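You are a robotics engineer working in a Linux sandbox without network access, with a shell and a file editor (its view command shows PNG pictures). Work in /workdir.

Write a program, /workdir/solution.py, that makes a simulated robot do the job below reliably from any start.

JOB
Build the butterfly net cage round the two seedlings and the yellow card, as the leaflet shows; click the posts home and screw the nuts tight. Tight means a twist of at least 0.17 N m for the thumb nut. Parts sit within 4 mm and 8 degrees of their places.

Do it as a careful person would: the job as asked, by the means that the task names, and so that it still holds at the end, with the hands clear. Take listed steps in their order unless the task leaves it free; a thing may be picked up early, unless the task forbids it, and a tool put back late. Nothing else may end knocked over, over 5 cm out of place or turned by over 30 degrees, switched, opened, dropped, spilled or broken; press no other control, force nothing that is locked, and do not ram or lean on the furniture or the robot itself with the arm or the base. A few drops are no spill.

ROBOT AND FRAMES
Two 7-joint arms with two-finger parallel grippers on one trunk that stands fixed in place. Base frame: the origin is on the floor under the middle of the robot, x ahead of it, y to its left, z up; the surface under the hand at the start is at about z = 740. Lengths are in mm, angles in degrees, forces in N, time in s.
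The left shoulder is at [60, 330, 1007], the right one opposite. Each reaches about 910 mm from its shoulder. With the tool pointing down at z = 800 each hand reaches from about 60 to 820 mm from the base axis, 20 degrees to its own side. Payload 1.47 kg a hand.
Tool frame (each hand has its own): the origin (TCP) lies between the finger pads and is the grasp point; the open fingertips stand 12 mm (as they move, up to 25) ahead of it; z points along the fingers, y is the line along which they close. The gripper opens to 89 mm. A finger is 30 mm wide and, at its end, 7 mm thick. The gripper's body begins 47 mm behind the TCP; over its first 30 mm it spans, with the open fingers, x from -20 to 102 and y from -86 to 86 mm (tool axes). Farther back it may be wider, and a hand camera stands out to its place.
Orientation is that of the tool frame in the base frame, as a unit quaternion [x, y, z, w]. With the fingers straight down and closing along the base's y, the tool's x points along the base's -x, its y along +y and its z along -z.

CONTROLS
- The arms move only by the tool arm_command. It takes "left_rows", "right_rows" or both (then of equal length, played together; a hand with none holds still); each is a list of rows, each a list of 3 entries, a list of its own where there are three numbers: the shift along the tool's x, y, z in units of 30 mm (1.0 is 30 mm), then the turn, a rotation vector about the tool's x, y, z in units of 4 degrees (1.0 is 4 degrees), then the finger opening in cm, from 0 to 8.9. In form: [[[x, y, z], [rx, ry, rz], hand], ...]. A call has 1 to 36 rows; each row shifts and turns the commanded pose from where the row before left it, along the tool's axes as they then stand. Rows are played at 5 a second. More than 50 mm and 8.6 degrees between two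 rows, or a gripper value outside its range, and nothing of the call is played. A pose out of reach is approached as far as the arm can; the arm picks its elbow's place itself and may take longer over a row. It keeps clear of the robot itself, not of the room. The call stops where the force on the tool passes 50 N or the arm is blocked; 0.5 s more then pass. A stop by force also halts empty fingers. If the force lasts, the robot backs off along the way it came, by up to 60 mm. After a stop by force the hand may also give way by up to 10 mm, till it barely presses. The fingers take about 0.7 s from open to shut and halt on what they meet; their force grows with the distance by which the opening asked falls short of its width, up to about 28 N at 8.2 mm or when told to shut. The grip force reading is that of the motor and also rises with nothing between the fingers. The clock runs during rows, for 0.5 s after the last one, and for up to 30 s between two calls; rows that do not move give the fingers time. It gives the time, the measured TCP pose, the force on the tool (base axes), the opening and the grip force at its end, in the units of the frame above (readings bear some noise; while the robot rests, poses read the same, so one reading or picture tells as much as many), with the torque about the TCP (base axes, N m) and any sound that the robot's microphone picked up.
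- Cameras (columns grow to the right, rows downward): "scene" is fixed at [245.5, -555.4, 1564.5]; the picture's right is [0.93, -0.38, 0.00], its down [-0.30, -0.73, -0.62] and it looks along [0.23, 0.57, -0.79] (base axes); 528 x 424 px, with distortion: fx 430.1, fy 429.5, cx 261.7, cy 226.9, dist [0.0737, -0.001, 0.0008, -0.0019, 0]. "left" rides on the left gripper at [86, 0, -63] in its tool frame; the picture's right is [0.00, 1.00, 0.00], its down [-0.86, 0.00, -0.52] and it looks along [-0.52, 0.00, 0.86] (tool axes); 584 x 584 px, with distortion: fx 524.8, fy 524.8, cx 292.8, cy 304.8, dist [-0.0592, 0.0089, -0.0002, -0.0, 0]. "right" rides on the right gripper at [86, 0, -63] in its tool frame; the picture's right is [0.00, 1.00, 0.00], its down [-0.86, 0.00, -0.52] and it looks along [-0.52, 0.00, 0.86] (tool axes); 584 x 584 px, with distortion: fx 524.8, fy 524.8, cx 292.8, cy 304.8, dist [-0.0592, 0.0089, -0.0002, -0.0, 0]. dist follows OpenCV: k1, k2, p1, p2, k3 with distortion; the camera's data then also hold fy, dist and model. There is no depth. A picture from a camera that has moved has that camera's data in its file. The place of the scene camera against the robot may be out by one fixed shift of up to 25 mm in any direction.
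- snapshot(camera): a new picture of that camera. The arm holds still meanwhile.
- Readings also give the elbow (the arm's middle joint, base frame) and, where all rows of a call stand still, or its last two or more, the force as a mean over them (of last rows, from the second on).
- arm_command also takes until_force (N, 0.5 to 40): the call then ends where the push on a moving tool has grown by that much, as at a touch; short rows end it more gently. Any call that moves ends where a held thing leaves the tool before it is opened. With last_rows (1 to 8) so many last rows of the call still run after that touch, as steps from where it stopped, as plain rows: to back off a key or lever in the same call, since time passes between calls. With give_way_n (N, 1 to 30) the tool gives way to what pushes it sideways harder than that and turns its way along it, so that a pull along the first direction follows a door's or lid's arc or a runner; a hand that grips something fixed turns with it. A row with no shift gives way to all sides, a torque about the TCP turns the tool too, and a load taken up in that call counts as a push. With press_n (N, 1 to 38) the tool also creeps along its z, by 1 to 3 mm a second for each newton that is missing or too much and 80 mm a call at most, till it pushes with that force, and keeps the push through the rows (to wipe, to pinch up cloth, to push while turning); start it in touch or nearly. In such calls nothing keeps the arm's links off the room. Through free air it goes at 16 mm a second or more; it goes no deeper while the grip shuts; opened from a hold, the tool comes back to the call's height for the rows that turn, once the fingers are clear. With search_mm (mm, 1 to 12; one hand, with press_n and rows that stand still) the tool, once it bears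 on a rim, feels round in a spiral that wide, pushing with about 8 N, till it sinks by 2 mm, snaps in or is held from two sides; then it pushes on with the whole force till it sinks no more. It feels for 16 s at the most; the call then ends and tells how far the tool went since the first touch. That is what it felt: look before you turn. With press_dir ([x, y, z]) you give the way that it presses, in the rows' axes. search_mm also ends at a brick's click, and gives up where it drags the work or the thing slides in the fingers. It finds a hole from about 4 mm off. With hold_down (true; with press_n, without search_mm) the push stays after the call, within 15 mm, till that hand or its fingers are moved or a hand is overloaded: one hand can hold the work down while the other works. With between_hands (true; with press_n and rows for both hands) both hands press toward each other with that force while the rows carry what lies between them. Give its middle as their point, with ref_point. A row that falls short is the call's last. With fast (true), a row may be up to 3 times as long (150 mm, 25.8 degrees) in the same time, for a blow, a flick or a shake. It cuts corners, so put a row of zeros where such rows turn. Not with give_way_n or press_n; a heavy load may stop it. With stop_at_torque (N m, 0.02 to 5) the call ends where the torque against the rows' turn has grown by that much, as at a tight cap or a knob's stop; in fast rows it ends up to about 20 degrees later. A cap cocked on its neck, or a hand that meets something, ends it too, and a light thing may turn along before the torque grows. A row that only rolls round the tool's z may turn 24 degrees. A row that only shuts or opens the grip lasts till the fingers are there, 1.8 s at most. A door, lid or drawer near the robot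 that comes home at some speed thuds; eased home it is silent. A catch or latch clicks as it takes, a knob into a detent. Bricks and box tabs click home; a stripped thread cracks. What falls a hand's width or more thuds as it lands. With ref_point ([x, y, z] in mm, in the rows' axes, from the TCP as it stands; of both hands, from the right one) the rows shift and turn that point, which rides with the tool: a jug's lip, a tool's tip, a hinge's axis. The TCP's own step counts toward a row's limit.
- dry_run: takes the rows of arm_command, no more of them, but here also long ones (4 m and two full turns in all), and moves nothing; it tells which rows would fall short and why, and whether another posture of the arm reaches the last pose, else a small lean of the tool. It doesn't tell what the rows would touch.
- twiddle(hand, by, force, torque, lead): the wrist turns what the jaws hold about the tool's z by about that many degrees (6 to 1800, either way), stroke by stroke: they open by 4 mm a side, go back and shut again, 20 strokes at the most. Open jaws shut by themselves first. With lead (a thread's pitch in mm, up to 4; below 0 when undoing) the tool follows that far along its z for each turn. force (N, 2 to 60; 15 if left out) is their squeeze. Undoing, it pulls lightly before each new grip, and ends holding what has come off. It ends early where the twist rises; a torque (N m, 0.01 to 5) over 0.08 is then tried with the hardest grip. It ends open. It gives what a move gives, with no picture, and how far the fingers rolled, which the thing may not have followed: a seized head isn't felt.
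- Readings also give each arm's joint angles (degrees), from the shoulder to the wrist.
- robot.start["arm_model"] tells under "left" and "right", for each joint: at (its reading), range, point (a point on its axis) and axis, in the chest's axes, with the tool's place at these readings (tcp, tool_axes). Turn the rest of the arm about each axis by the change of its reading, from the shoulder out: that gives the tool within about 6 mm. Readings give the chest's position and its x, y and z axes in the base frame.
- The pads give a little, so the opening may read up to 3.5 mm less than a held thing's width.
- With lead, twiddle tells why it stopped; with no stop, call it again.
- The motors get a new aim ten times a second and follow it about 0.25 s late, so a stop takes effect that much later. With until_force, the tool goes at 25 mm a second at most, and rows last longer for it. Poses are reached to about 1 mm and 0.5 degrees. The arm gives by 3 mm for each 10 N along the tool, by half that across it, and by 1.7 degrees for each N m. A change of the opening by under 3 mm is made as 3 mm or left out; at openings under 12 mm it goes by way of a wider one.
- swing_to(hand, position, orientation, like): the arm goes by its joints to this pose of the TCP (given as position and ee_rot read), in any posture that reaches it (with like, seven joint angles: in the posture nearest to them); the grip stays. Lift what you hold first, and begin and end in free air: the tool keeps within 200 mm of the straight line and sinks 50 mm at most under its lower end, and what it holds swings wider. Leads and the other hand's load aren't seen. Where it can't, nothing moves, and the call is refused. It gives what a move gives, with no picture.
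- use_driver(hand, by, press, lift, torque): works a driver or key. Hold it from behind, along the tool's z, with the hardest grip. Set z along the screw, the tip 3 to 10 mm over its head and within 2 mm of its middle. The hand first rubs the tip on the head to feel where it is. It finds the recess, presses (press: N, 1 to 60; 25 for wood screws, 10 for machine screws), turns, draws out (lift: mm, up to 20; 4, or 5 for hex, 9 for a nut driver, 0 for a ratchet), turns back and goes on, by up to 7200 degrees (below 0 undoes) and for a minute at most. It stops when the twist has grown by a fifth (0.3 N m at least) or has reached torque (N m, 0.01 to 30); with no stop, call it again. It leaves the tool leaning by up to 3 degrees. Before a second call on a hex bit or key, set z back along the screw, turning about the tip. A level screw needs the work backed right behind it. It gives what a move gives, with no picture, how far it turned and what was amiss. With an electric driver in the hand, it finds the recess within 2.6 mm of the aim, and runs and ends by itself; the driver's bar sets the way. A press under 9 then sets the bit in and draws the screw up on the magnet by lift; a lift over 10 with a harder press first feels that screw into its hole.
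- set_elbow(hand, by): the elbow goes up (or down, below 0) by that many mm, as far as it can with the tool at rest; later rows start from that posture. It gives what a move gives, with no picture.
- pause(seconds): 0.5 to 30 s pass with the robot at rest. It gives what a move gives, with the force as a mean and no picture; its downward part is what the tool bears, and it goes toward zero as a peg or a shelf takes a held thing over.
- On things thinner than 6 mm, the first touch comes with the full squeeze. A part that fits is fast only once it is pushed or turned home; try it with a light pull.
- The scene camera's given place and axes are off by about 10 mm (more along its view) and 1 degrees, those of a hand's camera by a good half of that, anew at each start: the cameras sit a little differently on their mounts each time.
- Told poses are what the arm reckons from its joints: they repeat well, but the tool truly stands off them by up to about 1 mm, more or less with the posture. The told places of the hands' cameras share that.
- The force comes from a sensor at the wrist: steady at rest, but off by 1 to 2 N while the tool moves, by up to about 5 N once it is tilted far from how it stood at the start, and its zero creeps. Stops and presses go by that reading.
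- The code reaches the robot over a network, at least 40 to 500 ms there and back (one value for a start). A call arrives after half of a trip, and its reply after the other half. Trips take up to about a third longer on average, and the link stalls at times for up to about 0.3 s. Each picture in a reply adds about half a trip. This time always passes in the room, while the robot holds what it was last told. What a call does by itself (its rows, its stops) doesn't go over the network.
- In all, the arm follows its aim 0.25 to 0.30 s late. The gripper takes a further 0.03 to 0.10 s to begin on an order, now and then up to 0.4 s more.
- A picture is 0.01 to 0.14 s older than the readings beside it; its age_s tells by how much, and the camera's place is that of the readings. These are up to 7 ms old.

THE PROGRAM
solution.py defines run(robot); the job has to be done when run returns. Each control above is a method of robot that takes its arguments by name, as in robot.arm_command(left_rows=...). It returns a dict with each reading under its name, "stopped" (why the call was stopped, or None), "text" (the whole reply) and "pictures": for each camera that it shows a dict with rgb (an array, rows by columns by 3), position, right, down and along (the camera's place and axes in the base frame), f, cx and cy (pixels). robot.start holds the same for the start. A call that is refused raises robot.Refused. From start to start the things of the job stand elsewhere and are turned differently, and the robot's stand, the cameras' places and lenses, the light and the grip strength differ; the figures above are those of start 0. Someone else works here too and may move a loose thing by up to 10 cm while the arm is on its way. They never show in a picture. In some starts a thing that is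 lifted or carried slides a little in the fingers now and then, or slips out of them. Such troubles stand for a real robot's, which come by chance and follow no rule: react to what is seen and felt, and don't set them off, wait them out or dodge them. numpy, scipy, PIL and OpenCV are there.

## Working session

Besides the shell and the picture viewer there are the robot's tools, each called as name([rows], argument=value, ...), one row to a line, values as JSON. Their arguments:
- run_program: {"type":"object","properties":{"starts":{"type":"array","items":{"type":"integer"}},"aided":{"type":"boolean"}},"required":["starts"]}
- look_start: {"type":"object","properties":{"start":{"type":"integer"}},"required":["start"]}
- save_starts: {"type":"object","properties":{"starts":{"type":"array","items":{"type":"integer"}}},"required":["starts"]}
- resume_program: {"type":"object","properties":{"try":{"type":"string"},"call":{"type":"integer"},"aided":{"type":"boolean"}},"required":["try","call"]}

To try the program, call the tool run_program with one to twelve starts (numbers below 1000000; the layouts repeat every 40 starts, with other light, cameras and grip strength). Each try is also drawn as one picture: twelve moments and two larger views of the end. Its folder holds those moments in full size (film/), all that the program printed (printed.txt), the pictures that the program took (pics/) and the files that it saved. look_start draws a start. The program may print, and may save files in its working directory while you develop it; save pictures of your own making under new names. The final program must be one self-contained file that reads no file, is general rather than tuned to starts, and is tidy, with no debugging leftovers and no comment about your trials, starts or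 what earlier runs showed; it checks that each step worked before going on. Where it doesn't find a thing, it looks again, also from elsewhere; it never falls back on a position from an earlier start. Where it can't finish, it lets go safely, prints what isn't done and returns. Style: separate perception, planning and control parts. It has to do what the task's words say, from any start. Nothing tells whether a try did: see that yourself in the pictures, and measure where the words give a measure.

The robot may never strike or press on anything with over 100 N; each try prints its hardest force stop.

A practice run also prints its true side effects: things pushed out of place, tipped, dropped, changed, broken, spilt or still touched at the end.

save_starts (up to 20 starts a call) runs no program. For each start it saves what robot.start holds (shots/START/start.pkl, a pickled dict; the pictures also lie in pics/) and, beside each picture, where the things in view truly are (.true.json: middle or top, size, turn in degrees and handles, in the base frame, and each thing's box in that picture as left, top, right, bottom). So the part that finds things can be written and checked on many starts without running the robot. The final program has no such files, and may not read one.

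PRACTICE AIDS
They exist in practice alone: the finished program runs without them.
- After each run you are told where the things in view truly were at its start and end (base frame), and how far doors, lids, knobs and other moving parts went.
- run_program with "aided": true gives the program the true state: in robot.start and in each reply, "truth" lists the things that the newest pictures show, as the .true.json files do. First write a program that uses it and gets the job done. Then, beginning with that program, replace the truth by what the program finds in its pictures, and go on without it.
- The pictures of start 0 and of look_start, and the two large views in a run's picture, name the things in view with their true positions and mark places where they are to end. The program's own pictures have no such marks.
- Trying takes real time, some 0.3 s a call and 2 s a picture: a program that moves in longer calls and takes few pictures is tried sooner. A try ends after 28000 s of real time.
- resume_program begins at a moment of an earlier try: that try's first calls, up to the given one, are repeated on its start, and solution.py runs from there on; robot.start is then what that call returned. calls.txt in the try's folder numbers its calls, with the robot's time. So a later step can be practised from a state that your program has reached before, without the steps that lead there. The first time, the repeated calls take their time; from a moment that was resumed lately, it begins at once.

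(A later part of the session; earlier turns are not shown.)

```bash
cd /workdir && cat src/e_plan.py src/f_control.py
```

```text
# ======================================================================================
# Planning
# ======================================================================================

SHOULDERS = {"left": np.array([60.0, 330.0, 1007.3]), "right": np.array([60.0, -330.0, 1007.3])}
FULL_STRETCH = 643.0            # from shoulder to wrist, with a little to spare
WRIST_TURN = 112.0              # either way from the middle of its range
CLEARANCES = {9: 0.0, 5: 0.5, 2: 2.0}       # room beside the hand, and the cost of having no more
NEAR, FAR = 8, 24               # room kept on the way, close to its ends and elsewhere


def stretch(side, tool):
    """How far the arm has to stretch for a pose of its tool."""
    span = place_of(tool) - 247 * tool[:3, 2] - SHOULDERS[side]
    along = span @ tool[:3, 2]
    return np.hypot(along, np.sqrt(max(span @ span - along ** 2, 0)) - 76)


def easy_yaw(side, point):
    """The tool's yaw at which the wrist is in the middle of its range."""
    return heading(point - SHOULDERS[side]) + 180


def winding(side, tool):
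    return wrapped(yaw_and_swing(tool)[0] - easy_yaw(side, place_of(tool)))


def in_reach(side, tool):
    return stretch(side, tool) <= FULL_STRETCH and abs(winding(side, tool)) <= WRIST_TURN


class Heights:
    """How high things stand at each place. What is above them can go straight up and down."""

    def __init__(self, chart):
        self.charts = {margin: cv2.dilate(chart, disc(margin)) for margin in (*CLEARANCES, NEAR, FAR)}

    @classmethod
    def of(cls, scene, without=None):
        chart = blank_map(scene.board_height - BOARD_HEIGHT)
        solids = [apply(pose, solid.corners) for shape, pose in scene.things(without) for solid in shape.solids]
        for corners in sorted([scene.board, *solids], key=lambda points: points[:, 2].max()):
            paint(chart, corners, corners[:, 2].max())
        unseen = int(cells(scene.board.max(0) + 35)[0])
        chart[:, unseen:] = scene.board_height + 250
        return cls(chart)

    def lack(self, points, margin):
        """How far points have to rise to be above everything within a margin of them."""
        columns, rows = np.clip(np.rint(cells(points)).astype(int), 0, np.array(MAP_SIZE) - 1).T
        return float(np.max(self.charts[margin][rows, columns] - points[:, 2]))


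def blend(side, start, goal, count):
    """Poses along a straight line, with the wrist turning the way that its range allows."""
    ends = [[*place_of(pose), easy_yaw(side, place_of(pose)) + winding(side, pose), *yaw_and_swing(pose)[1]]
            for pose in (start, goal)]
    return [shift(*row[:3]) @ turn(*row[4:]) @ attitude(row[3]) for row in np.linspace(*ends, count + 1)]


def route(side, start, goal, outline, heights):
    """A way over everything for points on the tool: straight up, across and straight down."""
    swivel = abs(winding(side, goal) - winding(side, start)) + np.linalg.norm(turn_of(inverse(start) @ goal))
    poses = blend(side, start, goal, int(max(distance(start, goal) / 25, swivel / 8)) + 1)
    for _ in range(3):
        needs = []
        for pose in poses:
            points = apply(pose, outline)
            away = min(np.abs(points - apply(end, outline))[:, :2].max() for end in (start, goal))
            lack = heights.lack(points, NEAR) + 10 if away < 40 else heights.lack(points, FAR) + 22
            needs.append(pose[2, 3] + lack)
        needs[0], needs[-1] = max(needs[0], start[2, 3]), max(needs[-1], goal[2, 3])
        levels = np.minimum(np.maximum.accumulate(needs), np.maximum.accumulate(needs[::-1])[::-1])
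        for number, (pose, z) in enumerate(zip(poses, levels)):
            pose[2, 3] = z
            if 0 < number < len(poses) - 1:
                inward = unit(SHOULDERS[side][:2] - pose[:2, 3])
                pose[:2, 3] += inward * max(0, stretch(side, pose) - FULL_STRETCH) * 1.1
    return poses


def viewpoints(side, eye, target, away, heights, like=None):
    """Tool poses whose camera looks at a target from so far away; the nearest to like come first."""
    yaw = easy_yaw(side, target)
    like = attitude(yaw, -31) if like is None else like - shift(*place_of(like)) + np.eye(4)
    attitudes = [like] + [attitude(yaw + by, lean) for by in range(-90, 91, 15) for lean in (0, -15, -31, -45, -60)]
    for pose in sorted(attitudes, key=lambda pose: np.linalg.norm(turn_of(inverse(like) @ pose))):
        tool = shift(*(target - apply(pose @ eye.mount, [0, 0, away]))) @ pose
        sight = apply(tool @ eye.mount, np.linspace([0, 0, 0], [0, 0, away - 75], 40))
        if (in_reach(side, tool) and heights.lack(apply(tool, hand_shape(60).skin), NEAR) < -10
                and heights.lack(sight, 2) < 0):
            yield tool


@dataclass(frozen=True)
class Handling:
    width: float                # of the part between the pads
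    squeeze: float              # the opening that is asked to hold it
    wide: float                 # the opening on the way in and out
    height: float               # of the gripped point on the part
    pads: tuple                 # which point of the pads comes there: x, and how far behind the tips
    leans: tuple                # of the tool, about the line along which it closes
    step: float                 # between the directions from which the part can be gripped
    entry: float                # how far over its seat it starts to go in
    push: float                 # the force that sets it down
    offsets: tuple = (0,)       # of the gripped point along the part, towards the camera
    drop: float = 0.0           # how far over its seat it may be let go
    proud: float = 0.0          # how far over its seat it comes to bear


SMALL_LEANS = (0, -8, -15, -22, -30, 8, 15, 22, 30)
ALL_LEANS = (*SMALL_LEANS, -38, -45, -52, -60, 38, 45, 52, 60)
HANDLING = {
    CARD: Handling(3, 0, 25, CARD_HEIGHT, ((0, 22),), SMALL_LEANS, 180, SINK, 4),
    SEEDLING: Handling(50, 46, 70, POT_HEIGHT - 2, ((0, 18), (0, 11)), ALL_LEANS, 15, SINK, 4),
    POST: Handling(22, 0, 42, PEG + POST_BODY, ((0, 52),), (0, -8, -15, -22, 8, 15), 90, PEG, 6, proud=3),
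    SHORT_PANEL: Handling(4, 0, 25, PANEL_HEIGHT, ((0, 16),), ALL_LEANS, 180, POST_BODY, 6, (0, -15, 15)),
    LONG_PANEL: Handling(4, 0, 25, PANEL_HEIGHT, ((0, 16),), ALL_LEANS, 180, POST_BODY, 6,
                         (18, 40, -20, -40, -58), drop=25),
    ROOF: Handling(25, 0, 45, KNOB_TOP, ((0, 13),), (0, -8, -15, -22, 8, 15), 15, STUD, 5),
    NUT: Handling(25, 0, 40, 9.5, ((0, 6.5), (7, 5), (-7, 5), (0, 4)), ALL_LEANS, 18, STUD - ROOF_PLATE, 5, proud=4.5),
}


def grasp_styles(kind):
    """Ways to hold a part: a cost and the tool's pose in the part's frame, camera towards +x."""
    how = HANDLING[kind]
    for lean, (i, (x, depth)), (j, offset) in itertools.product(how.leans, enumerate(how.pads), enumerate(how.offsets)):
        pad = shift(x, 0, tip_depth(how.width) - depth)
        yield (abs(lean) * (0.04 if lean > 0 else 0.03) + 0.3 * (i + j),
               shift(offset, 0, how.height) @ attitude(180, lean) @ inverse(pad))


def station(side, tool, heights, opening, load, drop=0.0):
    """The cost of working at a pose and how far above it the hand has to stay, or None."""
    if not in_reach(side, tool) or tool[2, 2] > -0.45:
        return None
    hand = apply(tool, hand_shape(opening).skin)
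    lacks = {margin: max(0.0, heights.lack(hand, margin) + 1.5) for margin in CLEARANCES}
    options = [(CLEARANCES[margin] + 0.12 * lack, lack) for margin, lack in lacks.items() if lack <= drop]
    if not options:
        return None
    rise = max(heights.lack(hand, NEAR), heights.lack(apply(tool, load), NEAR)) + 10
    reach = stretch(side, shift(z=rise) @ tool)
    if reach > FULL_STRETCH:
        return None
    cost, lack = min(options)
    return cost + 0.04 * max(0, reach - 615) + 0.6 * (winding(side, tool) / WRIST_TURN) ** 2, lack


@dataclass
class Move:
    """A way to take a part to a target."""
    cost: float
    side: str
    part: Part
    rock: np.ndarray            # the small tilt that the grip gives the part in its holder
    grasp: np.ndarray           # the tool's pose in the part's frame
    target: np.ndarray          # the part's pose on the base
    drop: float

    @property
    def pick(self):
        return self.part.pose @ self.rock @ self.grasp


def picks(side, part, style, heights):
    """The cost, rock and grasp of each direction from which a part can be taken in a style."""
    how = HANDLING[part.kind]
    rocks = (0, 3, -3) if part.kind is LONG_PANEL else (0,)
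    load = apply(inverse(style), part.kind.shape.skin)
    for yaw in np.arange(0, 360, how.step if tilt_of(part.pose) < 8 else 180):
        for rock in rocks:
            grasp = turn(z=yaw) @ style
            result = station(side, part.pose @ turn(x=rock) @ grasp, heights, how.wide, load)
            if result:
                yield result[0] + 0.4 * abs(rock), turn(x=rock), grasp


def moves(scene, parts, target, drop):
    """All ways to take one of some parts to a target on the base, the best first."""
    found = []
    for part in parts:
        kind, how = part.kind, HANDLING[part.kind]
        heights, stations = Heights.of(scene, part), {}
        for side, (number, (cost, style)) in itertools.product(SHOULDERS, enumerate(grasp_styles(kind))):
            for pick_cost, rock, grasp in picks(side, part, style, heights):
                for yaw in np.arange(0, 360, kind.period or how.step):
                    turned = target @ turn(z=yaw)
                    tool = scene.base @ turned @ grasp
                    key = side, number, round(heading((turned @ grasp)[:3, 1])) % 360
                    if key not in stations:
                        load = apply(inverse(grasp), kind.shape.skin)
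                        stations[key] = station(side, tool, heights, how.wide, load, drop)
                    if stations[key]:
                        outward = unit(place_of(target)[:2]) @ (turned @ grasp)[:2, 0]
                        total = cost + pick_cost + stations[key][0] - 0.3 * outward
                        found.append(Move(total, side, part, rock, grasp, turned, stations[key][1]))
    return sorted(found, key=lambda move: move.cost)


def finished(scene):
    """The scene as it will be once the roof is on."""
    built = [(kind, seat) for kind, seats in LEAFLET if kind is not NUT for seat in seats]
    return replace(scene, built=built, loose=[part for part in scene.loose if part.kind is NUT])


def can_be_picked(scene, part):
    heights = Heights.of(scene, part)
    return any(cost < 2 for side in SHOULDERS for _, style in grasp_styles(part.kind)
               for cost, _, _ in picks(side, part, style, heights))


def free_spots(scene, part):
    """Upright poses on the board with room all round, those that both arms reach best first."""
    taken = blank_map()
    for shape, pose in scene.things(part):
        paint(taken, apply(pose, shape.box.corners), 1)
    room = cv2.distanceTransform(np.uint8(taken == 0), cv2.DIST_L2, 3) * CELL
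    spots = []
    for x, y, _ in grid(460, 460, 0, 20) + scene.board.mean(0):
        spot = shift(x, y, scene.board_height)
        if scene.inside_board((x, y)) > 32 and sample(room, cells((x, y))) > 45:
            reach = max(stretch(side, spot @ shift(z=30) @ TOOL_DOWN) for side in SHOULDERS)
            spots.append((max(reach, 560) - 2 * min(sample(room, cells((x, y))), 75), spot))
    return [spot for _, spot in sorted(spots, key=lambda entry: entry[0])]


def interim_moves(scene, part, is_good):
    """Ways to stand a part on a free spot for which is_good holds, a few for each spot."""
    tried = []
    for spot in free_spots(scene, part):
        if len(tried) < 12 and all(distance(spot, other) > 45 for other in tried):
            tried.append(spot)
            found = moves(scene, [part], inverse(scene.base) @ spot, 11 if part.kind is NUT else 1)
            if found and is_good(Part(part.kind, spot)):
                yield from found[:200:20]


def stroke_plans(scene, seat):
    """Ways to turn a nut: the arm, the grasp at the start of a stroke and its angle; best first."""
    how, found = HANDLING[NUT], []
    heights = Heights.of(replace(scene, built=[entry for entry in scene.built if distance(entry[1], seat) > 15]))
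    for side, (cost, style) in itertools.product(SHOULDERS, grasp_styles(NUT)):
        grasps = [turn(z=yaw) @ style for yaw in np.arange(0, -360, -how.step)]
        stations = [station(side, scene.base @ seat @ grasp, heights, how.wide, np.zeros((1, 3))) for grasp in grasps]
        for first, count in itertools.product(range(len(grasps)), (2, 4, 6, 8)):
            run = (stations * 2)[first:first + count + 1]
            if all(run):
                found.append((cost + max(entry[0] for entry in run) + 6 / count, side, grasps[first], count * how.step))
    return [entry[1:] for entry in sorted(found, key=lambda entry: entry[0])]


# ======================================================================================
# Control
# ======================================================================================

MOST_ROWS, ROW_SHIFT, ROW_TURN, ROW_ROLL = 36, 45.0, 8.0, 22.0
OPEN = 89.0
GIVE = 0.3                      # how far the arm gives along the tool, for each N


class Mishap(Exception):
    """A step did not go as planned."""


class Link:
    """The robot and its newest readings."""

    def __init__(self, robot):
        self.robot, self.readings = robot, dict(robot.start)
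        self.snaps = 0                      # how often a part was heard to click home

    def call(self, control, **arguments):
        try:
            reply = getattr(self.robot, control)(**arguments)
        except self.robot.Refused as refusal:
            raise Mishap(f"the robot refused {control}: {refusal}") from refusal
        self.readings.update(reply)
        self.snaps += "snap" in str(reply.get("heard"))
        trace_call(control, arguments, reply)  # dev
        return reply


def line(start, goal, step=ROW_SHIFT):
    """Poses on the straight line to a goal, a row apart."""
    rotation = turn_of(inverse(start) @ goal)
    count = int(max(distance(start, goal) / step, np.linalg.norm(rotation) / ROW_TURN)) + 1
    return [shift(*((place_of(goal) - place_of(start)) * k / count)) @ start @ turn(*(rotation * k / count))
            for k in range(1, count + 1)]


class Arm:
    def __init__(self, link, side):
        self.link, self.side = link, side
        self.order = OPEN                   # the opening that is asked of the fingers
        self.eye = Eye(link.readings["pictures"][side], self.pose)

    def reading(self, name):
        return np.array(self.link.readings[f"{self.side}_{name}"], float)

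    @property
    def pose(self):
        pose = shift(*self.reading("position"))
        pose[:3, :3] = Rotation.from_quat(self.reading("ee_rot")).as_matrix()
        return pose

    @property
    def opening(self):
        return float(self.reading("grip_width"))

    def look(self):
        picture = self.link.call("snapshot", camera=self.side)["pictures"][self.side]
        return View(picture, self.eye, place_of(self.pose), self.opening)

    def rows(self, steps):
        return [[(place_of(step) / 30).tolist(), (turn_of(step) / 4).tolist(), self.order / 10] for step in steps]

    def steps_to(self, poses):
        return [inverse(before) @ after for before, after in zip([self.pose, *poses], poses)]

    def play(self, steps, rest=0, **options):
        """Play steps in the tool's frame and some rows of rest; returns why they were stopped, or None."""
        rows = self.rows([*steps, *[shift()] * rest])
        for first in range(0, len(rows), MOST_ROWS):
            reply = self.link.call("arm_command", **{f"{self.side}_rows": rows[first:first + MOST_ROWS]}, **options)
            if reply["stopped"]:
                return reply["stopped"]
        return None

    def follow(self, poses, rest=1):
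        """Go through free air along poses."""
        dense = [pose for before, after in zip([self.pose, *poses], poses) for pose in line(before, after)]
        stopped = self.play(self.steps_to(dense), rest)
        if stopped or distance(self.pose, poses[-1]) > 10:
            raise Mishap(f"the {self.side} arm did not get there: {stopped or 'out of reach'}")

    def reaches(self, *ways):
        """Whether the robot says that the arm can follow some lists of poses, one after the other."""
        count = MOST_ROWS // len(ways) - 2
        picked = [pose for way in ways
                  for pose in [*way[:-2][::len(way) // count + 1], *way[-2:]]]
        reply = self.link.call("dry_run", **{f"{self.side}_rows": self.rows(self.steps_to(picked))})
        return "every row is in reach" in reply["text"]

    def settle(self, goal, within=0.45):
        """Work off what the arm misses of a pose close by."""
        for _ in range(5):
            if distance(self.pose, goal) < within and np.linalg.norm(turn_of(inverse(self.pose) @ goal)) < 0.3:
                return
            self.follow([goal])

    def feel_to(self, goal, force, step=4.0):
        """Go straight to a pose, slowly; returns whether something stopped the tool on its way."""
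        return bool(self.play(self.steps_to(line(self.pose, goal, step)), rest=1, until_force=force))

    def rise(self, by):
        self.follow([shift(z=by) @ self.pose])

    def set_fingers(self, opening):
        self.order = opening
        self.play([], rest=2)

    def press(self, force, rows=10, **options):
        """Push straight down with a force, and give way to what pushes from the side."""
        self.play([], rows, press_n=force, press_dir=(-self.pose[2, :3]).tolist(), **options)
        return self.link.readings["text"]

    def unload(self):
        self.press(1, give_way_n=1)


def unwind_wrists(arms):
    """Roll both wrists to the middle of their range."""
    rows = {}
    for arm in arms:
        roll = arm.reading("joint angles")[6] * (1 if arm.side == "left" else -1)
        rows[f"{arm.side}_rows"] = arm.rows([turn(z=roll / 10)] * 10 + [shift()] * 2)
    arms[0].link.call("arm_command", **rows)
```

```bash
cd /workdir && cat src/g_job.py src/dev_tail.py build.py ed.py kv.py
```

```text
# ======================================================================================
# The job
# ======================================================================================

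TABLE_HEIGHT = 740.0
RESTS = {"left": shift(330, 480, 1150) @ attitude(200), "right": shift(330, -430, 1150) @ attitude(160)}
SWEEP = [(540, 30), (540, 250), (540, -200), (400, 30), (680, 30)]        # where to look for the base
SURVEY = {"right": [(-45, -150), (40, -330), (-120, -330)],               # where to look round it
          "left": [(-45, 130), (40, 330), (-100, 250), (-100, 450)]}
FINDING_ORDER = (ROOF, LONG_PANEL, SHORT_PANEL, CARD, POST, SEEDLING, NUT)
NEEDED = {kind: len(seats) for kind, seats in LEAFLET}
ATTEMPTS = 6
ATTEMPTS = 2.5  # dev


class Moved(Mishap):
    """A part is not where the plan took it to be."""


class Bench:
    """Both arms and the scene: getting about and looking."""

    def __init__(self, robot):
        self.link = Link(robot)
        self.arms = {side: Arm(self.link, side) for side in ("right", "left")}
        self.scene = None

    def heights(self):
        if self.scene is None or self.scene.board is None:
            return Heights(blank_map(TABLE_HEIGHT + 60))
        return Heights.of(self.scene)

    def way_over(self, arm, goal, heights, load=()):
        outline = np.vstack([hand_shape(round(arm.opening)).skin, *load])
        return route(arm.side, arm.pose, goal, outline, heights)

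    def rest(self, arm):
        if distance(arm.pose, RESTS[arm.side]) > 20:
            way = self.way_over(arm, RESTS[arm.side], self.heights())
            arm.follow(way[:1])
            arm.follow(way[1:])

    def make_room(self, arm):
        for other in self.arms.values():
            if other is not arm:
                self.rest(other)

    def go_over(self, arm, goal, load=()):
        """Take a hand to above a pose, clear of everything, with the other hand out of the way."""
        self.make_room(arm)
        way = self.way_over(arm, goal, self.heights(), load)
        if distance(arm.pose, way[0]) > 1:
            arm.follow(way[:1], rest=0)
        arm.follow(way[1:], rest=0)

    def go_to(self, arm, goal, load=()):
        self.go_over(arm, goal, load)
        arm.follow([goal])

    def look_at(self, arm, target, away, like=None):
        """A view of a point, or None if that hand cannot get one."""
        heights = self.heights()
        for tool in itertools.islice(viewpoints(arm.side, arm.eye, target, away, heights, like), 6):
            self.make_room(arm)
            if arm.reaches(self.way_over(arm, tool, heights) + [tool]):
                self.go_to(arm, tool)
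                return arm.look()
        return None

    def nearest_arms(self, point):
        return sorted(self.arms.values(), key=lambda arm: np.linalg.norm(point - SHOULDERS[arm.side]))

    def any_look_at(self, target, away, first=None, like=None):
        for arm in [first] * bool(first) + self.nearest_arms(target):
            view = self.look_at(arm, target, away, like)
            if view:
                return view
        raise Mishap("no hand can look there")

    def learn_eye(self, arm):
        """Find the base with a hand's camera, and by it the camera's true place; returns the views."""
        inward = 1 if arm.side == "right" else -1
        targets = [np.array([x, y - 100 * inward, TABLE_HEIGHT]) for x, y in SWEEP]
        for target in ([place_of(self.scene.base)] if self.scene else []) + targets:
            overview = self.look_at(arm, target, 540)
            base = overview and find_base(overview, TABLE_HEIGHT)
            if base is None:
                continue
            middle, views = place_of(base), []
            for away, by, lean, opening in ((430, 0, -31, OPEN), (280, 0, -31, 45), (280, 35 * inward, -15, 0)):
                arm.set_fingers(opening)
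                views.append(self.look_at(arm, middle, away, attitude(easy_yaw(arm.side, middle) + by, lean)))
            arm.set_fingers(OPEN)
            if all(views):
                mount, base, share = calibrate(views, base)
                note("calibrated", arm.side, share, place_of(base), place_of(inverse(arm.eye.told_mount) @ mount))  # dev
                if share > 0.5:
                    arm.eye.mount, self.scene = mount, Scene(base)
                    return [overview, *views]
        raise Mishap(f"the {arm.side} camera does not find the base")

    def survey(self):
        """Find the base, the board and the parts."""
        unwind_wrists(list(self.arms.values()))
        views = []
        for arm in self.arms.values():
            views += self.learn_eye(arm)
            for x, y in SURVEY[arm.side]:
                views.append(self.look_at(arm, place_of(self.scene.base) + [x, y, -BASE_HEIGHT], 480))
        views = [view for view in views if view]
        self.scene.board = find_board(views, self.scene.base)
        self.add_parts(views)

    def missing(self, kind):
        return (NEEDED[kind] - sum(part.kind is kind for part in self.scene.loose)
                - sum(entry[0] is kind for entry in self.scene.built))

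    def add_parts(self, views):
        for kind in FINDING_ORDER:
            if self.missing(kind):
                for part in find_parts(kind, views, self.scene, self.missing(kind)):
                    note("found", kind.name, part.middle, round(tilt_of(part.pose)))  # dev
                    self.scene.loose.append(part)
                    if kind.holder and sum(shape is kind.holder for shape, _ in self.scene.holders) < NEEDED[kind]:
                        self.scene.holders.append((kind.holder, part.pose))

    def search(self, kind, near):
        """Look for a missing part all over the board, beginning near a point."""
        board = self.scene.board
        targets = [board[0] + (board[1] - board[0]) * a + (board[3] - board[0]) * b
                   for a, b in itertools.product((0.1, 0.37, 0.63, 0.9), repeat=2)]
        looked_at = []
        for target in [np.array([*near[:2], board[0, 2]])] + sorted(targets, key=lambda t: np.linalg.norm(t - near)):
            if self.missing(kind) and all(np.linalg.norm(target - other) > 130 for other in looked_at):
                looked_at.append(target)
                arm = self.nearest_arms(target)[0]
                views = [self.look_at(arm, target, 400, attitude(easy_yaw(arm.side, target) + by, -15))
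                         for by in (-50, 50)]
                self.add_parts([view for view in views if view])

    def examine(self, part, arm, like):
        """Look at a part from close by and correct its pose."""
        away = 260 if part.kind in (SHORT_PANEL, LONG_PANEL, ROOF) else 180
        top = apply(part.pose, [0, 0, HANDLING[part.kind].height])
        if tilt_of(part.pose) < 1:
            view = self.any_look_at(top, away, arm, like)
            pose, fit = best_pose(part, [view], self.scene, [part.pose], 4)
            note("examined", part.kind.name, fit, place_of(pose) - place_of(part.pose), turn_of(pose @ inverse(part.pose)))  # dev
            if fit.share > 0.7:
                part.pose = pose
                return
        views = [self.any_look_at(part.middle, away + 30, arm, attitude(easy_yaw(arm.side, top) + by, -5))
                 for by in (-55, 55)]
        spot = shift(*part.middle[:2], self.scene.ground(part.middle)) @ turn(z=heading(part.pose[:3, 0]))
        others = [spot @ turn(z=by) @ pose for look in part.kind.looks for pose in look.poses
                  for by in (range(-12, 13, 3) if look.period else [0])]
        pose, fit = best_pose(part, views, self.scene, [part.pose, *others])
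        note("examined twice", part.kind.name, fit, place_of(pose) - place_of(part.pose), tilt_of(pose))  # dev
        if fit.share < 0.6:
            self.scene.loose.remove(part)
            self.search(part.kind, part.middle)
            raise Moved(f"a {part.kind.name} is not where it was")
        part.pose = pose

    def locate_cage(self, view, others=()):
        """Correct the cage's pose from a view; returns whether the view showed it well enough."""
        base, fit = fit_cage(view, self.scene, self.scene.base, others)
        if fit.share < 0.55:
            base, fit = search_cage(view, self.scene, 12, others)
        note("cage", fit, place_of(base) - place_of(self.scene.base), turn_of(base @ inverse(self.scene.base))[2])  # dev
        if fit.share < 0.5 or fit.matched < 25:
            return False
        self.scene.base = base
        return True

    def look_at_cage(self, arm, seat, away=260, like=None):
        """A view of a seat, with the cage's pose corrected by it."""
        for _ in range(2):
            view = self.any_look_at(place_of(self.scene.base @ seat), away, arm, like)
            if self.locate_cage(view):
                return view
            base, fit = search_cage(self.any_look_at(place_of(self.scene.base), 480, arm), self.scene, 110)
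            if fit.share > 0.5:
                self.scene.base = base
        raise Mishap("the cage is not to be seen")


class Builder:
    """Taking parts to their seats."""

    def __init__(self, bench):
        self.bench, self.scene = bench, bench.scene
        self.move = self.held = None        # the move under way, and its part's pose in the tool's frame
        self.failed = []

    @property
    def arm(self):
        return self.bench.arms[self.move.side]

    def choose(self, found):
        """The first of some moves that differs from those that failed, and that the arm can do."""
        def is_like(move, other):
            return (move.side == other.side and move.part is other.part
                    and np.linalg.norm(turn_of(inverse(move.grasp) @ other.grasp)) < 10)

        heights, turned_down = self.bench.heights(), []
        for move in found:
            if len(turned_down) < 25 and not any(is_like(move, other) for other in self.failed + turned_down):
                arm, goal = self.bench.arms[move.side], self.scene.base @ move.target @ move.grasp
                load = apply(inverse(move.grasp), move.part.kind.shape.skin)
                self.bench.make_room(arm)
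                there = self.bench.way_over(arm, move.pick, heights)
                onward = route(move.side, move.pick, goal, np.vstack([hand_shape(30).skin, load]), heights)
                if arm.reaches([*there, move.pick], [*onward, shift(z=move.drop) @ goal]):
                    return move
                turned_down.append(move)
        return None

    def holds(self):
        width = HANDLING[self.move.part.kind].width
        return max(0.4 * width, width - 6) < self.arm.opening < width + 4

    def check_hold(self):
        if not self.holds():
            raise Mishap(f"the {self.move.part.kind.name} is not in the fingers")

    def load(self):
        return [apply(self.held, self.move.part.kind.shape.skin)]

    def take(self, move):
        self.move = move
        arm, part, how, planned = self.arm, move.part, HANDLING[move.part.kind], move.pick
        note("take", part.kind.name, move.side, round(move.cost, 1), place_of(planned), yaw_and_swing(planned))  # dev
        self.bench.examine(part, arm, planned)
        if distance(planned, move.pick) > 4 or np.linalg.norm(turn_of(inverse(planned) @ move.pick)) > 6:
            raise Moved(f"a {part.kind.name} is a little off")
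        arm.set_fingers(how.wide)
        self.bench.go_over(arm, move.pick)
        above = shift(z=min(arm.pose[2, 3] - move.pick[2, 3], how.pads[0][1] + 25)) @ move.pick
        arm.follow([above])
        arm.settle(above, 0.8)
        if arm.feel_to(move.pick, 5, 5.0) and distance(arm.pose, move.pick) > 2:
            raise Mishap(f"the hand met something on its way to a {part.kind.name}")
        arm.settle(move.pick, 0.6)
        arm.set_fingers(how.squeeze)
        note("gripped", arm.opening, arm.reading("force"), place_of(arm.pose) - place_of(move.pick))  # dev
        self.check_hold()
        self.held = inverse(move.grasp)
        self.scene.loose.remove(part)

    def hover(self):
        """Bring the held part over its target, and see how it and the cage truly stand."""
        arm, move, kind = self.arm, self.move, self.move.part.kind
        goal = self.scene.base @ move.target @ inverse(self.held)
        aside = -unit(goal[:2, 0]) * (12 if kind is NUT else 0)
        self.bench.go_over(arm, shift(*aside, HANDLING[kind].entry + 15) @ goal, self.load())
        arm.play([], rest=2)
        self.check_hold()
        view = arm.look()
        held, fit = fit_held(kind, view, self.held)
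        note("held", fit, place_of(move.grasp @ held), turn_of(move.grasp @ held), arm.opening)  # dev
        keep(view, "hover", self.scene, kind, self.held, move.target)  # dev
        if fit.share > 0.6 and kind is ROOF:
            self.held = held
        if kind is not ROOF:
            self.bench.locate_cage(view, [(kind.shape, view.tool @ self.held)])

    def goal(self):
        """The tool's pose at which the held part is at its target."""
        return self.scene.base @ self.move.target @ inverse(self.held)

    def height_left(self):
        return self.arm.pose[2, 3] - self.goal()[2, 3]

    def lower(self, entry, force):
        """Bring the held part down from just over its entry, until it bears."""
        arm, start = self.arm, shift(z=entry + 3) @ self.goal()
        arm.follow([shift(z=max(self.height_left(), entry + 3)) @ self.goal(), start])
        arm.settle(start)
        arm.feel_to(shift(z=self.move.drop or -3) @ self.goal(), force, 2.0 if entry < 20 else 4.0)
        note("lowered", self.height_left(), arm.reading("force"), place_of(arm.pose) - place_of(self.goal()))  # dev

    def insert(self):
        """Set the held part into its seat, feeling for the way in if it lands on a rim."""
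        arm, kind = self.arm, self.move.part.kind
        how = HANDLING[kind]
        for _ in range(3):
            self.hover()
            self.lower(how.entry, how.push)
            if self.height_left() > how.proud + self.move.drop + 2.5:
                arm.press(8, rows=2, search_mm=4)
                note("searched", self.height_left(), place_of(arm.pose) - place_of(self.goal()))  # dev
                if not self.move.drop:
                    arm.feel_to(shift(z=-self.height_left() - 3) @ arm.pose, how.push + 2, 3.0)
            self.check_hold()
            if self.height_left() < how.proud + self.move.drop + 2.5:
                return
            arm.rise(how.entry + 10 - self.height_left())
        raise Mishap(f"the {kind.name} does not go into its seat")

    def let_go(self):
        self.arm.set_fingers(HANDLING[self.move.part.kind].wide)
        self.held = None

    def click_home(self, snaps):
        """Push a post that is held in its socket until it clicks. Its stud bears on the palm."""
        arm, link = self.arm, self.bench.link
        if link.snaps == snaps:
            arm.feel_to(shift(z=-36) @ arm.pose, 34 - max(arm.reading("force")[2], 0), 1.5)
            note("pushed", self.height_left(), arm.reading("force"), link.snaps - snaps)  # dev
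        for _ in range(2):
            if link.snaps == snaps:
                arm.press(38, 15, give_way_n=1.5)
                note("pressed", self.height_left(), arm.reading("force"), link.snaps - snaps)  # dev
        if abs(arm.reading("force")[2]) > 8:
            arm.unload()
        if link.snaps == snaps:
            raise Mishap("a post does not click home")

    def set_down(self):
        """Put the held part on the board, or back where it was taken."""
        self.hover()
        self.lower(8, 4)
        self.let_go()
        self.scene.loose.append(Part(self.move.part.kind, self.scene.base @ self.move.target))

    def relocate(self, parts, is_good):
        """Stand one of some parts on a free spot."""
        for part in parts:
            move = self.choose(interim_moves(self.scene, part, is_good))
            if move:
                self.take(move)
                self.set_down()
                return
        raise Mishap(f"no {parts[0].kind.name} can be got at")

    def recover(self):
        """After a mishap, put a held part back where it was and leave the hand free."""
        if self.held is None:
            return
        arm, part = self.arm, self.move.part
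        if self.holds():
            self.move = replace(self.move, target=inverse(self.scene.base) @ part.pose, drop=0.0)
            self.bench.go_over(arm, self.goal(), self.load())
            self.lower(25, 5)
            self.scene.loose.append(part)
        self.let_go()

    def attempt(self, step, *arguments):
        """Try a step until it is done; it returns False when it only came nearer to that."""
        mishaps = 0
        while True:
            try:
                if step(*arguments):
                    self.failed = []
                    return
            except Mishap as mishap:
                print(f"Trying again: {mishap}.")
                mishaps += 0.4 if isinstance(mishap, Moved) else 1
                if self.move and not isinstance(mishap, Moved):
                    self.failed.append(self.move)
                self.recover()
                if mishaps >= ATTEMPTS:
                    raise
            else:
                mishaps += 0.4
                if mishaps >= ATTEMPTS:
                    raise Mishap("the step gets no further")

    def loose(self, kind):
        if not any(part.kind is kind for part in self.scene.loose):
            self.bench.search(kind, place_of(self.scene.base))
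        parts = [part for part in self.scene.loose if part.kind is kind]
        if not parts:
            raise Mishap(f"a {kind.name} is not to be found")
        return parts

    def fill_seat(self, kind, seat):
        def plan(parts):
            return moves(self.scene, parts, seat, HANDLING[kind].drop)

        parts = self.loose(kind)
        move = self.choose(plan([part for part in parts if tilt_of(part.pose) < 8]))
        if not move:
            self.relocate(parts, lambda part: plan([part]))
            return False
        if kind is ROOF:
            self.bench.look_at_cage(self.bench.arms[move.side], seat, 330, self.scene.base @ move.target @ move.grasp)
        self.take(move)
        snaps = self.bench.link.snaps
        self.insert()
        if kind is POST:
            self.click_home(snaps)
        self.let_go()
        self.scene.built.append((kind, seat))
        top = seat @ shift(z=HANDLING[kind].height)
        view = self.bench.look_at_cage(self.arm, top, 330 if kind is ROOF else 240, self.arm.pose @ turn(y=-15))
        pose, fit = fit_seated(kind, seat, view, self.scene)
        note("seated", kind.name, fit, place_of(inverse(seat) @ pose), turn_of(inverse(seat) @ pose))  # dev
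        keep(view, "seated", self.scene, kind, None, seat)  # dev
        return True

    def lay_out_nuts(self):
        """Stand a nut elsewhere if the finished cage would be in the way of taking it."""
        self.bench.search(NUT, place_of(self.scene.base))
        later = finished(self.scene)
        awkward = [part for part in later.loose if tilt_of(part.pose) > 8 or not can_be_picked(later, part)]
        if awkward:
            self.relocate(awkward, lambda part: can_be_picked(later, part))
        return not awkward

    def build(self):
        for kind, seats in LEAFLET:
            if kind is POST:
                self.attempt(self.lay_out_nuts)
            for seat in sorted(seats, key=lambda seat: -(self.scene.base @ seat)[0, 3]):
                self.attempt(self.fill_seat, kind, seat)


def run(robot):
    bench = Bench(robot)
    start_dev(bench)  # dev
    try:
        bench.survey()
        Builder(bench).build()
    except Mishap as mishap:
        print(f"Not done: {mishap}.")
    for arm in bench.arms.values():
        bench.rest(arm)
    end_dev(bench)  # dev


import pickle, time, traceback
np.set_printoptions(precision=1, suppress=True, linewidth=200)
DEV = dict(bench=None, kept=[], log=open('log.txt', 'w'), calls=0)
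def _f(x):
    if isinstance(x, Fit): return '[%.2f/%d]' % (x.share, x.matched)
    if isinstance(x, (float, np.floating)): return '%.2f' % x
    if isinstance(x, tuple): return ' '.join(_f(v) for v in x)
    return str(x)
def note(*a):
    DEV['log'].write('#%d t%.0f %s\n' % (DEV['calls'], DEV['bench'].link.readings['t'], ' '.join(_f(x) for x in a))); DEV['log'].flush()
def trace_call(control, arguments, reply):
    DEV['calls'] += 1
    if control == 'dry_run':
        if 'every row' not in reply['text']: note('   dry', reply['text'][:150])
        return
    if reply.get('heard') or (reply.get('stopped') and not arguments.get('until_force')): note('   reply', control, reply.get('heard'), reply.get('stopped'))
def _scene(s):
    names = {k.shape: k.name for k in NEEDED}; hold = {k.holder: k.name for k in NEEDED if k.holder}
    return dict(base=s.base, board=s.board, holders=[(hold[h], p) for h, p in s.holders], loose=[(p.kind.name, p.pose) for p in s.loose], built=[(k.name, p) for k, p in s.built])
def keep(view, tag, scene, kind, held, target):
    b = DEV['bench']; v = {k: x for k, x in view.__dict__.items() if k not in ('_kept', 'eye')}; v['rgb'] = cv2.imencode('.png', v['rgb'])[1]
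    DEV['kept'].append(dict(tag=tag, view=v, eye=dict(view.eye.__dict__), scene=_scene(scene), kind=kind.name, held=held, target=target, truth=b.link.readings.get('truth'), call=DEV['calls'],
                            eyes={s: dict(a.eye.__dict__) for s, a in b.arms.items()}))
def start_dev(bench): DEV['bench'] = bench
def end_dev(bench): pass
_run = run
def run(robot):
    try: _run(robot)
    except Exception:
        note(traceback.format_exc()); print(traceback.format_exc()[-700:])
    pickle.dump(DEV['kept'], open('kept.pkl', 'wb'))
import os,sys
src=''.join(open('src/'+f).read() for f in sorted(os.listdir('src')) if f[1]=='_')
if 'final' in sys.argv: src=''.join(l for l in src.splitlines(True) if not l.rstrip().endswith('# dev'))
else: src+=open('src/dev_tail.py').read()+''.join(open(a).read() for a in sys.argv[1:])
compile(src,'solution.py','exec'); open('solution.py','w').write(src); print(len(src.splitlines()),'lines')
def sub(path,a,b):
    path='/workdir/src/'+path; s=open(path).read(); assert s.count(a)==1,(path,s.count(a),a); open(path,'w').write(s.replace(a,b))
def cut(path,a,b,new):
    path='/workdir/src/'+path; s=open(path).read(); i=s.index(a); j=s.index(b,i) if b else len(s); open(path,'w').write(s[:i]+new+s[j:])
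from pl import *
import pl
KINDS={k.name:k for k in NEEDED}
def scene_of(s):
    return Scene(s['base'],s['board'],[(KINDS[n].holder,p) for n,p in s['holders']],[Part(KINDS[n],p) for n,p in s['loose']],[(KINDS[n],p) for n,p in s['built']])
def load(run):
    K=pickle.load(open(sorted(glob.glob('runs/'+run+'*/kept.pkl'))[0],'rb'))
    for k in K:
        v=View.__new__(View); v.__dict__.update(k['view']); v.rgb=cv2.imdecode(v.rgb,1); v._kept={}; v.eye=Eye.__new__(Eye); v.eye.__dict__.update(k['eye'])
        k['view']=v; k['scene']=scene_of(k['scene']); k['kind']=KINDS[k['kind']]
    return K
def shown(view,g=1.3,scale=1):
    im=cv2.resize(gam(view.rgb,g),None,fx=scale,fy=scale,interpolation=cv2.INTER_CUBIC); return mark(im,view,scale)
def mark(im,view,scale=1,good=(0,0,255)):
    k=0
    for T,seen in zip(LAST['traces'],LAST['seen']):
        m=LAST['misses'][k:k+len(T.points)]; k+=len(m)
        if T.view is view:
            for p,e in zip(T.project(seen),m): cv2.circle(im,tuple(np.int32(((p+.5)*scale-.5)*16)),24,good if abs(e)<1.2 else (255,0,255) if e<90 else (255,0,0),-1,cv2.LINE_AA,4)
    return im
```

```bash
cd /workdir && cat src/c_0scene.py src/c_edges.py src/d_locate.py
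```

```text
# ======================================================================================
# The scene: what is known of the things on the table
# ======================================================================================

CELL, MAP_CORNER, MAP_SIZE = 2.0, np.array([100.0, -750.0]), (460, 760)     # maps are seen from above


def cells(points):
    """Column and row of points on a map."""
    return (np.asarray(points)[..., :2] - MAP_CORNER) / CELL


def blank_map(value=0.0):
    return np.full(MAP_SIZE[::-1], value, np.float32)


def paint(chart, points, value):
    cv2.fillConvexPoly(chart, cv2.convexHull(np.int32(np.round(cells(points) * 16))), float(value), shift=4)


def disc(radius):
    size = 2 * int(round(radius / CELL)) + 1
    return cv2.getStructuringElement(cv2.MORPH_ELLIPSE, (size, size))


@dataclass(eq=False)
class Part:
    kind: Kind
    pose: np.ndarray

    @property
    def middle(self):
        return apply(self.pose, [0, 0, self.kind.middle])


@dataclass
class Scene:
    base: np.ndarray
    board: np.ndarray = None                        # the corners of its top
    holders: list = field(default_factory=list)     # (shape, pose)
    loose: list = field(default_factory=list)       # parts that are still to be used
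    built: list = field(default_factory=list)       # (kind, seat on the base)

    @property
    def board_height(self):
        return self.board[0, 2]

    def inside_board(self, point):
        """How far inside the board's edge a point lies."""
        return cv2.pointPolygonTest(np.float32(self.board[:, :2]), (float(point[0]), float(point[1])), True)

    def ground(self, point):
        return self.board_height - (BOARD_HEIGHT if self.inside_board(point) < 0 else 0)

    def cage(self):
        return [(BASE.shape, self.base)] + [(kind.shape, self.base @ seat) for kind, seat in self.built]

    def around_cage(self, without=None):
        return self.holders + [(part.kind.shape, part.pose) for part in self.loose if part is not without]

    def things(self, without=None):
        return self.cage() + self.around_cage(without)

    def work_area(self, margin):
        chart = blank_map()
        paint(chart, self.board, 1)
        return cv2.dilate(chart, disc(margin))


# ======================================================================================
# Perception
# ======================================================================================

BASE_COLOUR = np.array([0.80, 0.66, 0.68])      # colours are scaled so that bare board is white
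TINTS = {                                       # mixes of red, green and blue that bring out edges
    "dark": lambda r, g, b: -0.33 * r - 0.55 * g - 0.12 * b,
    "light": lambda r, g, b: 0.33 * r + 0.55 * g + 0.12 * b,
    "bright": lambda r, g, b: np.maximum(g, b),
    "green": lambda r, g, b: -0.9 * r + 0.15 * g,
    "clay": lambda r, g, b: r - 1.2 * g,
    "white": lambda r, g, b: -0.45 * r + 0.2 * g + 0.7 * b,
    "yellow": lambda r, g, b: -0.45 * r + 1.2 * g - 0.55 * b,
}
MARKS = {                                       # how far a colour is that of a kind of thing, 0 to 1
    "wood": lambda r, g, b: ramp(g / r, 1.15, 0.65),
    "board": lambda r, g, b: ramp(abs(g / r - 1.02), 0.13, 0.08) * ramp(b / g, 1.27, 1.17) * ramp(g, 0.45, 0.6),
    "yellow": lambda r, g, b: ramp(b / g, 0.92, 0.7) * ramp(g / r, 0.85, 0.95) * ramp(g, 0.5, 0.7),
    "clay": lambda r, g, b: ramp(g / r, 0.82, 0.68),
    "green": lambda r, g, b: ramp(g / r, 1.3, 1.65),
    "white": lambda r, g, b: ramp(b, 1.2, 1.55),
    "grey": lambda r, g, b: ramp(g, 0.6, 0.4) * ramp(b / g, 0.95, 1.1),
}
EDGE_SLOPE = 0.012                              # the weakest change of tint per pixel at an edge
AIM_ERROR = 0.06                                # how far views from different postures disagree


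def ramp(values, nought, one):
    return np.clip((values - nought) / (one - nought), 0, 1)


class Eye:
    """What is known of one hand's camera: its true place on the hand and its colour cast."""

    def __init__(self, picture, tool):
        self.told_mount = inverse(tool) @ told_camera(picture)
        self.mount = self.told_mount
        self.white = np.array([190.0, 150.0, 96.0])


def told_camera(picture):
    pose = shift(*picture["position"])
    axes = np.column_stack([picture["right"], picture["down"], picture["along"]])
    pose[:3, :3] = Rotation.from_matrix(axes).as_matrix()
    return pose


class View:
    """One picture of a hand's camera."""

    def __init__(self, picture, eye, position, opening):
        self.eye, self.opening = eye, opening
        self.rgb = np.asarray(picture["rgb"], np.uint8)
        self.tool = told_camera(picture) @ inverse(eye.told_mount)
        self.tool[:3, 3] = position
        self.focal = np.array([picture["f"], picture.get("fy", picture["f"])])
        self.centre = np.array([picture["cx"], picture["cy"]])
        self.lens = np.array(picture.get("dist", np.zeros(5)), float)
        self.size = np.array(self.rgb.shape[1::-1])
        self._kept = {}

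    @property
    def camera(self):
        return self.tool @ self.eye.mount

    def pixels(self, points):
        """Where points in the camera's frame lie in the picture (far off, if out of sight)."""
        depth = np.maximum(points[..., 2], 1e-3)
        x, y = np.clip(points[..., 0] / depth, -1.2, 1.2), np.clip(points[..., 1] / depth, -1.2, 1.2)
        k1, k2, p1, p2, k3 = self.lens
        square = x * x + y * y
        scale = 1 + square * (k1 + square * (k2 + square * k3))
        bent = np.stack([x * scale + 2 * p1 * x * y + p2 * (square + 2 * x * x),
                         y * scale + 2 * p2 * x * y + p1 * (square + 2 * y * y)], -1)
        return bent * self.focal + self.centre

    def project(self, points):
        return self.pixels(apply(inverse(self.camera), points))

    def shows(self, pixels, border=4):
        return np.all((pixels >= border) & (pixels <= self.size - 1 - border), -1)

    def _keep(self, key, make):
        key = (key, *self.eye.white)
        if key not in self._kept:
            self._kept[key] = make()
        return self._kept[key]

    def colours(self):
        return self.rgb.astype(np.float32) / self.eye.white.astype(np.float32)

    def tinted(self, tint):
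        return self._keep(TINTS[tint], lambda: TINTS[tint](*cv2.split(self.colours())))

    def marked(self, mark):
        return self._keep(MARKS[mark], lambda: MARKS[mark](*cv2.split(cv2.GaussianBlur(self.colours(), (3, 3), 0.6) + 0.01)))

    def unhidden(self):
        """1 where the picture shows the room, 0 where it shows the fingers."""
        mask = np.ones(self.rgb.shape[:2], np.float32)
        for solid in hand_shape(round(self.opening)).solids:
            if solid.tint:
                hull = cv2.convexHull(np.int32(self.pixels(apply(inverse(self.eye.mount), solid.corners))))
                cv2.fillConvexPoly(mask, hull, 0)
        return cv2.erode(mask, np.ones((9, 9)))


def sample(image, pixels, outside=0.0):
    """The image's values at an array of pixel positions."""
    flat = np.asarray(pixels, np.float32).reshape(-1, 2)
    padded = np.zeros((-(-len(flat) // 1024) * 1024 or 1024, 2), np.float32)
    padded[:len(flat)] = flat
    values = cv2.remap(image, padded.reshape(-1, 1024, 2), None, cv2.INTER_LINEAR, borderValue=outside)
    return values.reshape(-1, *image.shape[2:])[:len(flat)].reshape(pixels.shape[:-1] + image.shape[2:])


def crosses(solid, points, eye, grow, behind):
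    """Which sight lines from the eye to the points (or on behind them) meet a solid."""
    planes = solid.planes
    at_point = points @ planes[:, :3].T + planes[:, 3] - grow
    change = planes[:, :3] @ eye + planes[:, 3] - grow - at_point
    meet = -at_point / np.where(np.abs(change) < 1e-9, 1e-9, change)
    enter = np.where(change <= -1e-9, meet, -np.inf).max(1)
    leave = np.where(change > -1e-9, meet, np.inf).min(1)
    return np.maximum(enter, -2.0 if behind else 0.0) < np.minimum(leave, 1.0)


def showing_edges(view, shape, seen_at, others):
    """Indices of a shape's edge points that a view shows; poses are in the camera's frame."""
    eye = place_of(inverse(seen_at))
    points = shape.edges[:, 0]
    facing = np.einsum("nkj,nj->nk", shape.edges[:, 3:], eye - points) > 0
    index = np.flatnonzero((facing[:, 0] != facing[:, 1]) & view.shows(view.pixels(apply(seen_at, points))))
    for number, solid in enumerate(shape.solids):
        if solid.tint:
            owners = shape.owners[index]
            hidden = crosses(solid, points[index], eye, -0.2, False)
            blends = crosses(solid, points[index], eye, 0.5, True) & (shape.tints[index] == solid.tint)
            index = index[~((hidden | blends) & (owners != number) & (owners >= 0) | hidden & (owners < 0))]
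    for other, other_at in others:
        other_eye = place_of(inverse(other_at))
        local = apply(inverse(other_at) @ seen_at, points)
        local += 3 * unit(other_eye - local)
        if crosses(other.box, local[index], other_eye, 1.0, False).any():
            for solid in other.solids:
                if solid.tint:
                    index = index[~crosses(solid, local[index], other_eye, 1.0, False)]
    return index


class Trace:
    """The edge points of one shape in one view, and the edges found near them."""

    def __init__(self, view, shape, seen_at, others=()):
        index = showing_edges(view, shape, seen_at, others)
        self.view, self.points, self.tints = view, shape.edges[index, 0], shape.tints[index]
        self.pixels = self.project(seen_at)
        along, outward = (view.pixels(apply(seen_at, self.points + 0.1 * shape.edges[index, k])) - self.pixels
                          for k in (1, 2))
        self.along = unit(along)
        self.weight = np.linalg.norm(along, axis=1) * apply(seen_at, self.points)[:, 2] / (0.1 * view.focal[0])
        across = self.along[:, ::-1] * [1, -1]
        self.across = across * np.sign(np.sum(across * outward, 1))[:, None]
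        self.found = self.strength = None

    def project(self, seen_at):
        return self.view.pixels(apply(seen_at, self.points))

    def tint_at(self, pixels):
        """Each edge point's own tint at pixel positions that are listed point by point."""
        values = np.zeros(pixels.shape[:-1], np.float32)
        for tint in set(self.tints):
            values[self.tints == tint] = sample(self.view.tinted(tint), pixels[self.tints == tint])
        return values

    def search(self, reach):
        """Find the edge across each point, within so many pixels."""
        steps = np.arange(-reach - 3, reach + 3.1, 0.5)
        line = self.pixels[:, None, :] + steps[:, None] * self.across[:, None, :]
        profile = np.mean([self.tint_at(line + k * self.along[:, None, :]) for k in (-1, 0, 1)], 0)
        fall = -2 * ndimage.gaussian_filter1d(profile, 1.5, axis=1, order=1, mode="nearest")
        middle, before, after = fall[:, 1:-1], fall[:, :-2], fall[:, 2:]
        peaks = (middle >= before) & (middle > after) & (np.abs(steps[1:-1]) <= reach)
        best = np.argmax(np.where(peaks, middle, 0) * np.exp(-(steps[1:-1] / reach) ** 2), 1)
        peaks, middle, before, after = (v[np.arange(len(best)), best] for v in (peaks, middle, before, after))
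        offset = steps[best + 1] + 0.25 * (after - before) / np.maximum(2 * middle - before - after, 1e-9)
        self.found = self.pixels + np.where(peaks, offset, 0)[:, None] * self.across
        self.strength = np.where(peaks, middle, 0)
        return self

    def misses(self, seen_at):
        return np.sum((self.found - self.project(seen_at)) * self.across, 1)


def nudge(values):
    """A small pose from three shifts and three turns."""
    return shift(*values[:3]) @ turn(*values[3:])


def adjust(pairs, seen_at, spread, start=None, reaches=(4, 3, 2, 2)):
    """Fit unknowns so that shapes lie on the edges in their views.

    pairs lists (view, shape, other shapes); seen_at gives the shapes' poses in their cameras for
    values of the unknowns, which are expected within spread of 0. Returns the values, the traces
    and each edge point's remaining miss in pixels (large where no edge was found).
    """
    spread = np.asarray(spread, float)
    free = np.flatnonzero(spread)
    values = np.zeros(len(spread)) if start is None else np.array(start, float)

    def misses(at):
        return np.concatenate([trace.misses(pose) for trace, pose in zip(traces, seen_at(at))])

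    for reach in reaches:
        traces = [Trace(view, shape, pose, others).search(reach)
                  for (view, shape, others), pose in zip(pairs, seen_at(values))]
        trust = np.clip(np.concatenate([trace.strength for trace in traces]) / EDGE_SLOPE - 1, 0, 2) / 2
        trust *= np.concatenate([trace.weight for trace in traces])
        miss = misses(values)
        slopes = np.column_stack([(miss - misses(values + 0.02 * np.eye(len(spread))[k])) / 0.02 for k in free])
        step = np.zeros(len(free))
        for width in (reach, reach / 2, reach / 4, reach / 4):
            weight = trust / (1 + ((miss - slopes @ step) / width) ** 2) ** 2
            step = np.linalg.solve(slopes.T @ (slopes * weight[:, None]) + np.diag(spread[free] ** -2),
                                   slopes.T @ (weight * miss) - values[free] * spread[free] ** -2)
        values[free] += step
    return values, traces, np.where(trust > 0, misses(values), 99.0)


@dataclass
class Fit:
    """How well shapes lie on the edges in some views after they were moved."""
    move: np.ndarray
    matched: float
    looked_for: float

    @property
    def share(self):
        return self.matched / max(self.looked_for, 1)


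def fit_shapes(members, views, frame, spread, others=(), reaches=(6, 4, 3, 2)):
    """Move (shape, pose) members as one onto their edges; spread is given in a frame's axes."""
    cameras = [inverse(view.camera) for view in views]
    pairs = []
    for view, camera in zip(views, cameras):
        around = [*members, *others, (hand_shape(round(view.opening)), view.tool)]
        around = [(shape, camera @ pose) for shape, pose in around]
        pairs += [(view, shape, around[:i] + around[i + 1:]) for i, (shape, _) in enumerate(members)]

    def move(values):
        return frame @ nudge(values[:6]) @ inverse(frame)

    def seen_at(values):
        moved = move(values)
        return [turn(*aim, 0) @ camera @ moved @ pose
                for camera, aim in zip(cameras, values[6:].reshape(-1, 2)) for _, pose in members]

    aims = [AIM_ERROR if len(views) > 1 else 0] * 2 * len(views)
    values, traces, misses = adjust(pairs, seen_at, [*spread, *aims], reaches=reaches)
    weights = np.concatenate([trace.weight for trace in traces])
    LAST.update(traces=traces, misses=misses, seen=seen_at(values), values=values)  # dev
    return Fit(move(values), weights[np.abs(misses) < 1.2].sum(), weights.sum())


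def likeliest(shape, views, poses, offsets, count):
    """Of all poses moved by all offsets, those whose edges meet the most contrast."""
    scored = []
    for pose in poses:
        total, number = np.zeros(len(offsets)), 0
        for view in views:
            camera = inverse(view.camera)
            trace = Trace(view, shape, camera @ pose, [(hand_shape(round(view.opening)), camera @ view.tool)])
            if len(trace.points):
                pixels = view.project(apply(pose, trace.points)[:, None, :] + offsets)
                gap = max(2.0, view.focal[0] / np.linalg.norm(place_of(camera @ pose))) * trace.across[:, None, :]
                total += trace.weight @ np.tanh((trace.tint_at(pixels - gap) - trace.tint_at(pixels + gap)) / 0.25)
                number += trace.weight.sum()
        scored.append((total.max() / (number + 10), shift(*offsets[total.argmax()]) @ pose))
    return [pose for _, pose in sorted(scored, key=lambda entry: -entry[0])[:count]]


def grid(x, y, z, step=2.0):
    """Offsets within so many mm along each axis."""
    return np.array(list(itertools.product(*(step * np.arange(-(r // step), r // step + 1) for r in (x, y, z)))))


def calibrate(views, base):
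    """Find a camera's true place on its hand from views of its fingers and of the base.

    Returns the place, the base's pose and the share of the edges that agree with them.
    """
    eye = views[0].eye
    fingers = [(view, finger_outline(view.opening), []) for view in views if 20 < view.opening < 70]

    def fingers_at(values):
        return [inverse(eye.told_mount @ nudge(values[:6]))] * len(fingers)

    def all_at(values):
        mount, moved = eye.told_mount @ nudge(values[:6]), base @ nudge(values[6:12])
        cameras = [view.tool @ nudge(error) @ mount for view, error in zip(views, values[12:].reshape(-1, 6))]
        return fingers_at(values) + [inverse(camera) @ moved for camera in cameras]

    tries = [adjust(fingers, fingers_at, [10, 10, 20, 0, 0, 1], [x, y, z, 0, 0, 0], (24, 16, 10, 6, 3))
             for x in (-4, 4) for y in (-4, 4) for z in (-12, 0, 12)]
    values = max(tries, key=lambda result: np.sum(np.abs(result[2]) < 1))[0]
    mount = eye.told_mount @ nudge(values)
    pairs = fingers + [(view, base_shape(), [(hand_shape(round(view.opening)), inverse(mount))]) for view in views]
    spread = [10, 10, 20, 1, 1, 1, 10, 10, 10, 0.05, 0.05, 3] + [0.7, 0.7, 0.7, 0.05, 0.05, 0.05] * len(views)
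    start = np.concatenate([values, np.zeros(len(spread) - 6)])
    values, traces, misses = adjust(pairs, all_at, spread, start, (20, 14, 9, 6, 4, 3, 2))
    ends = np.cumsum([len(trace.points) for trace in traces])[:-1]
    share = min(np.mean(np.abs(part) < 1) for part in np.split(misses, ends))
    return eye.told_mount @ nudge(values[:6]), base @ nudge(values[6:12]), share
```

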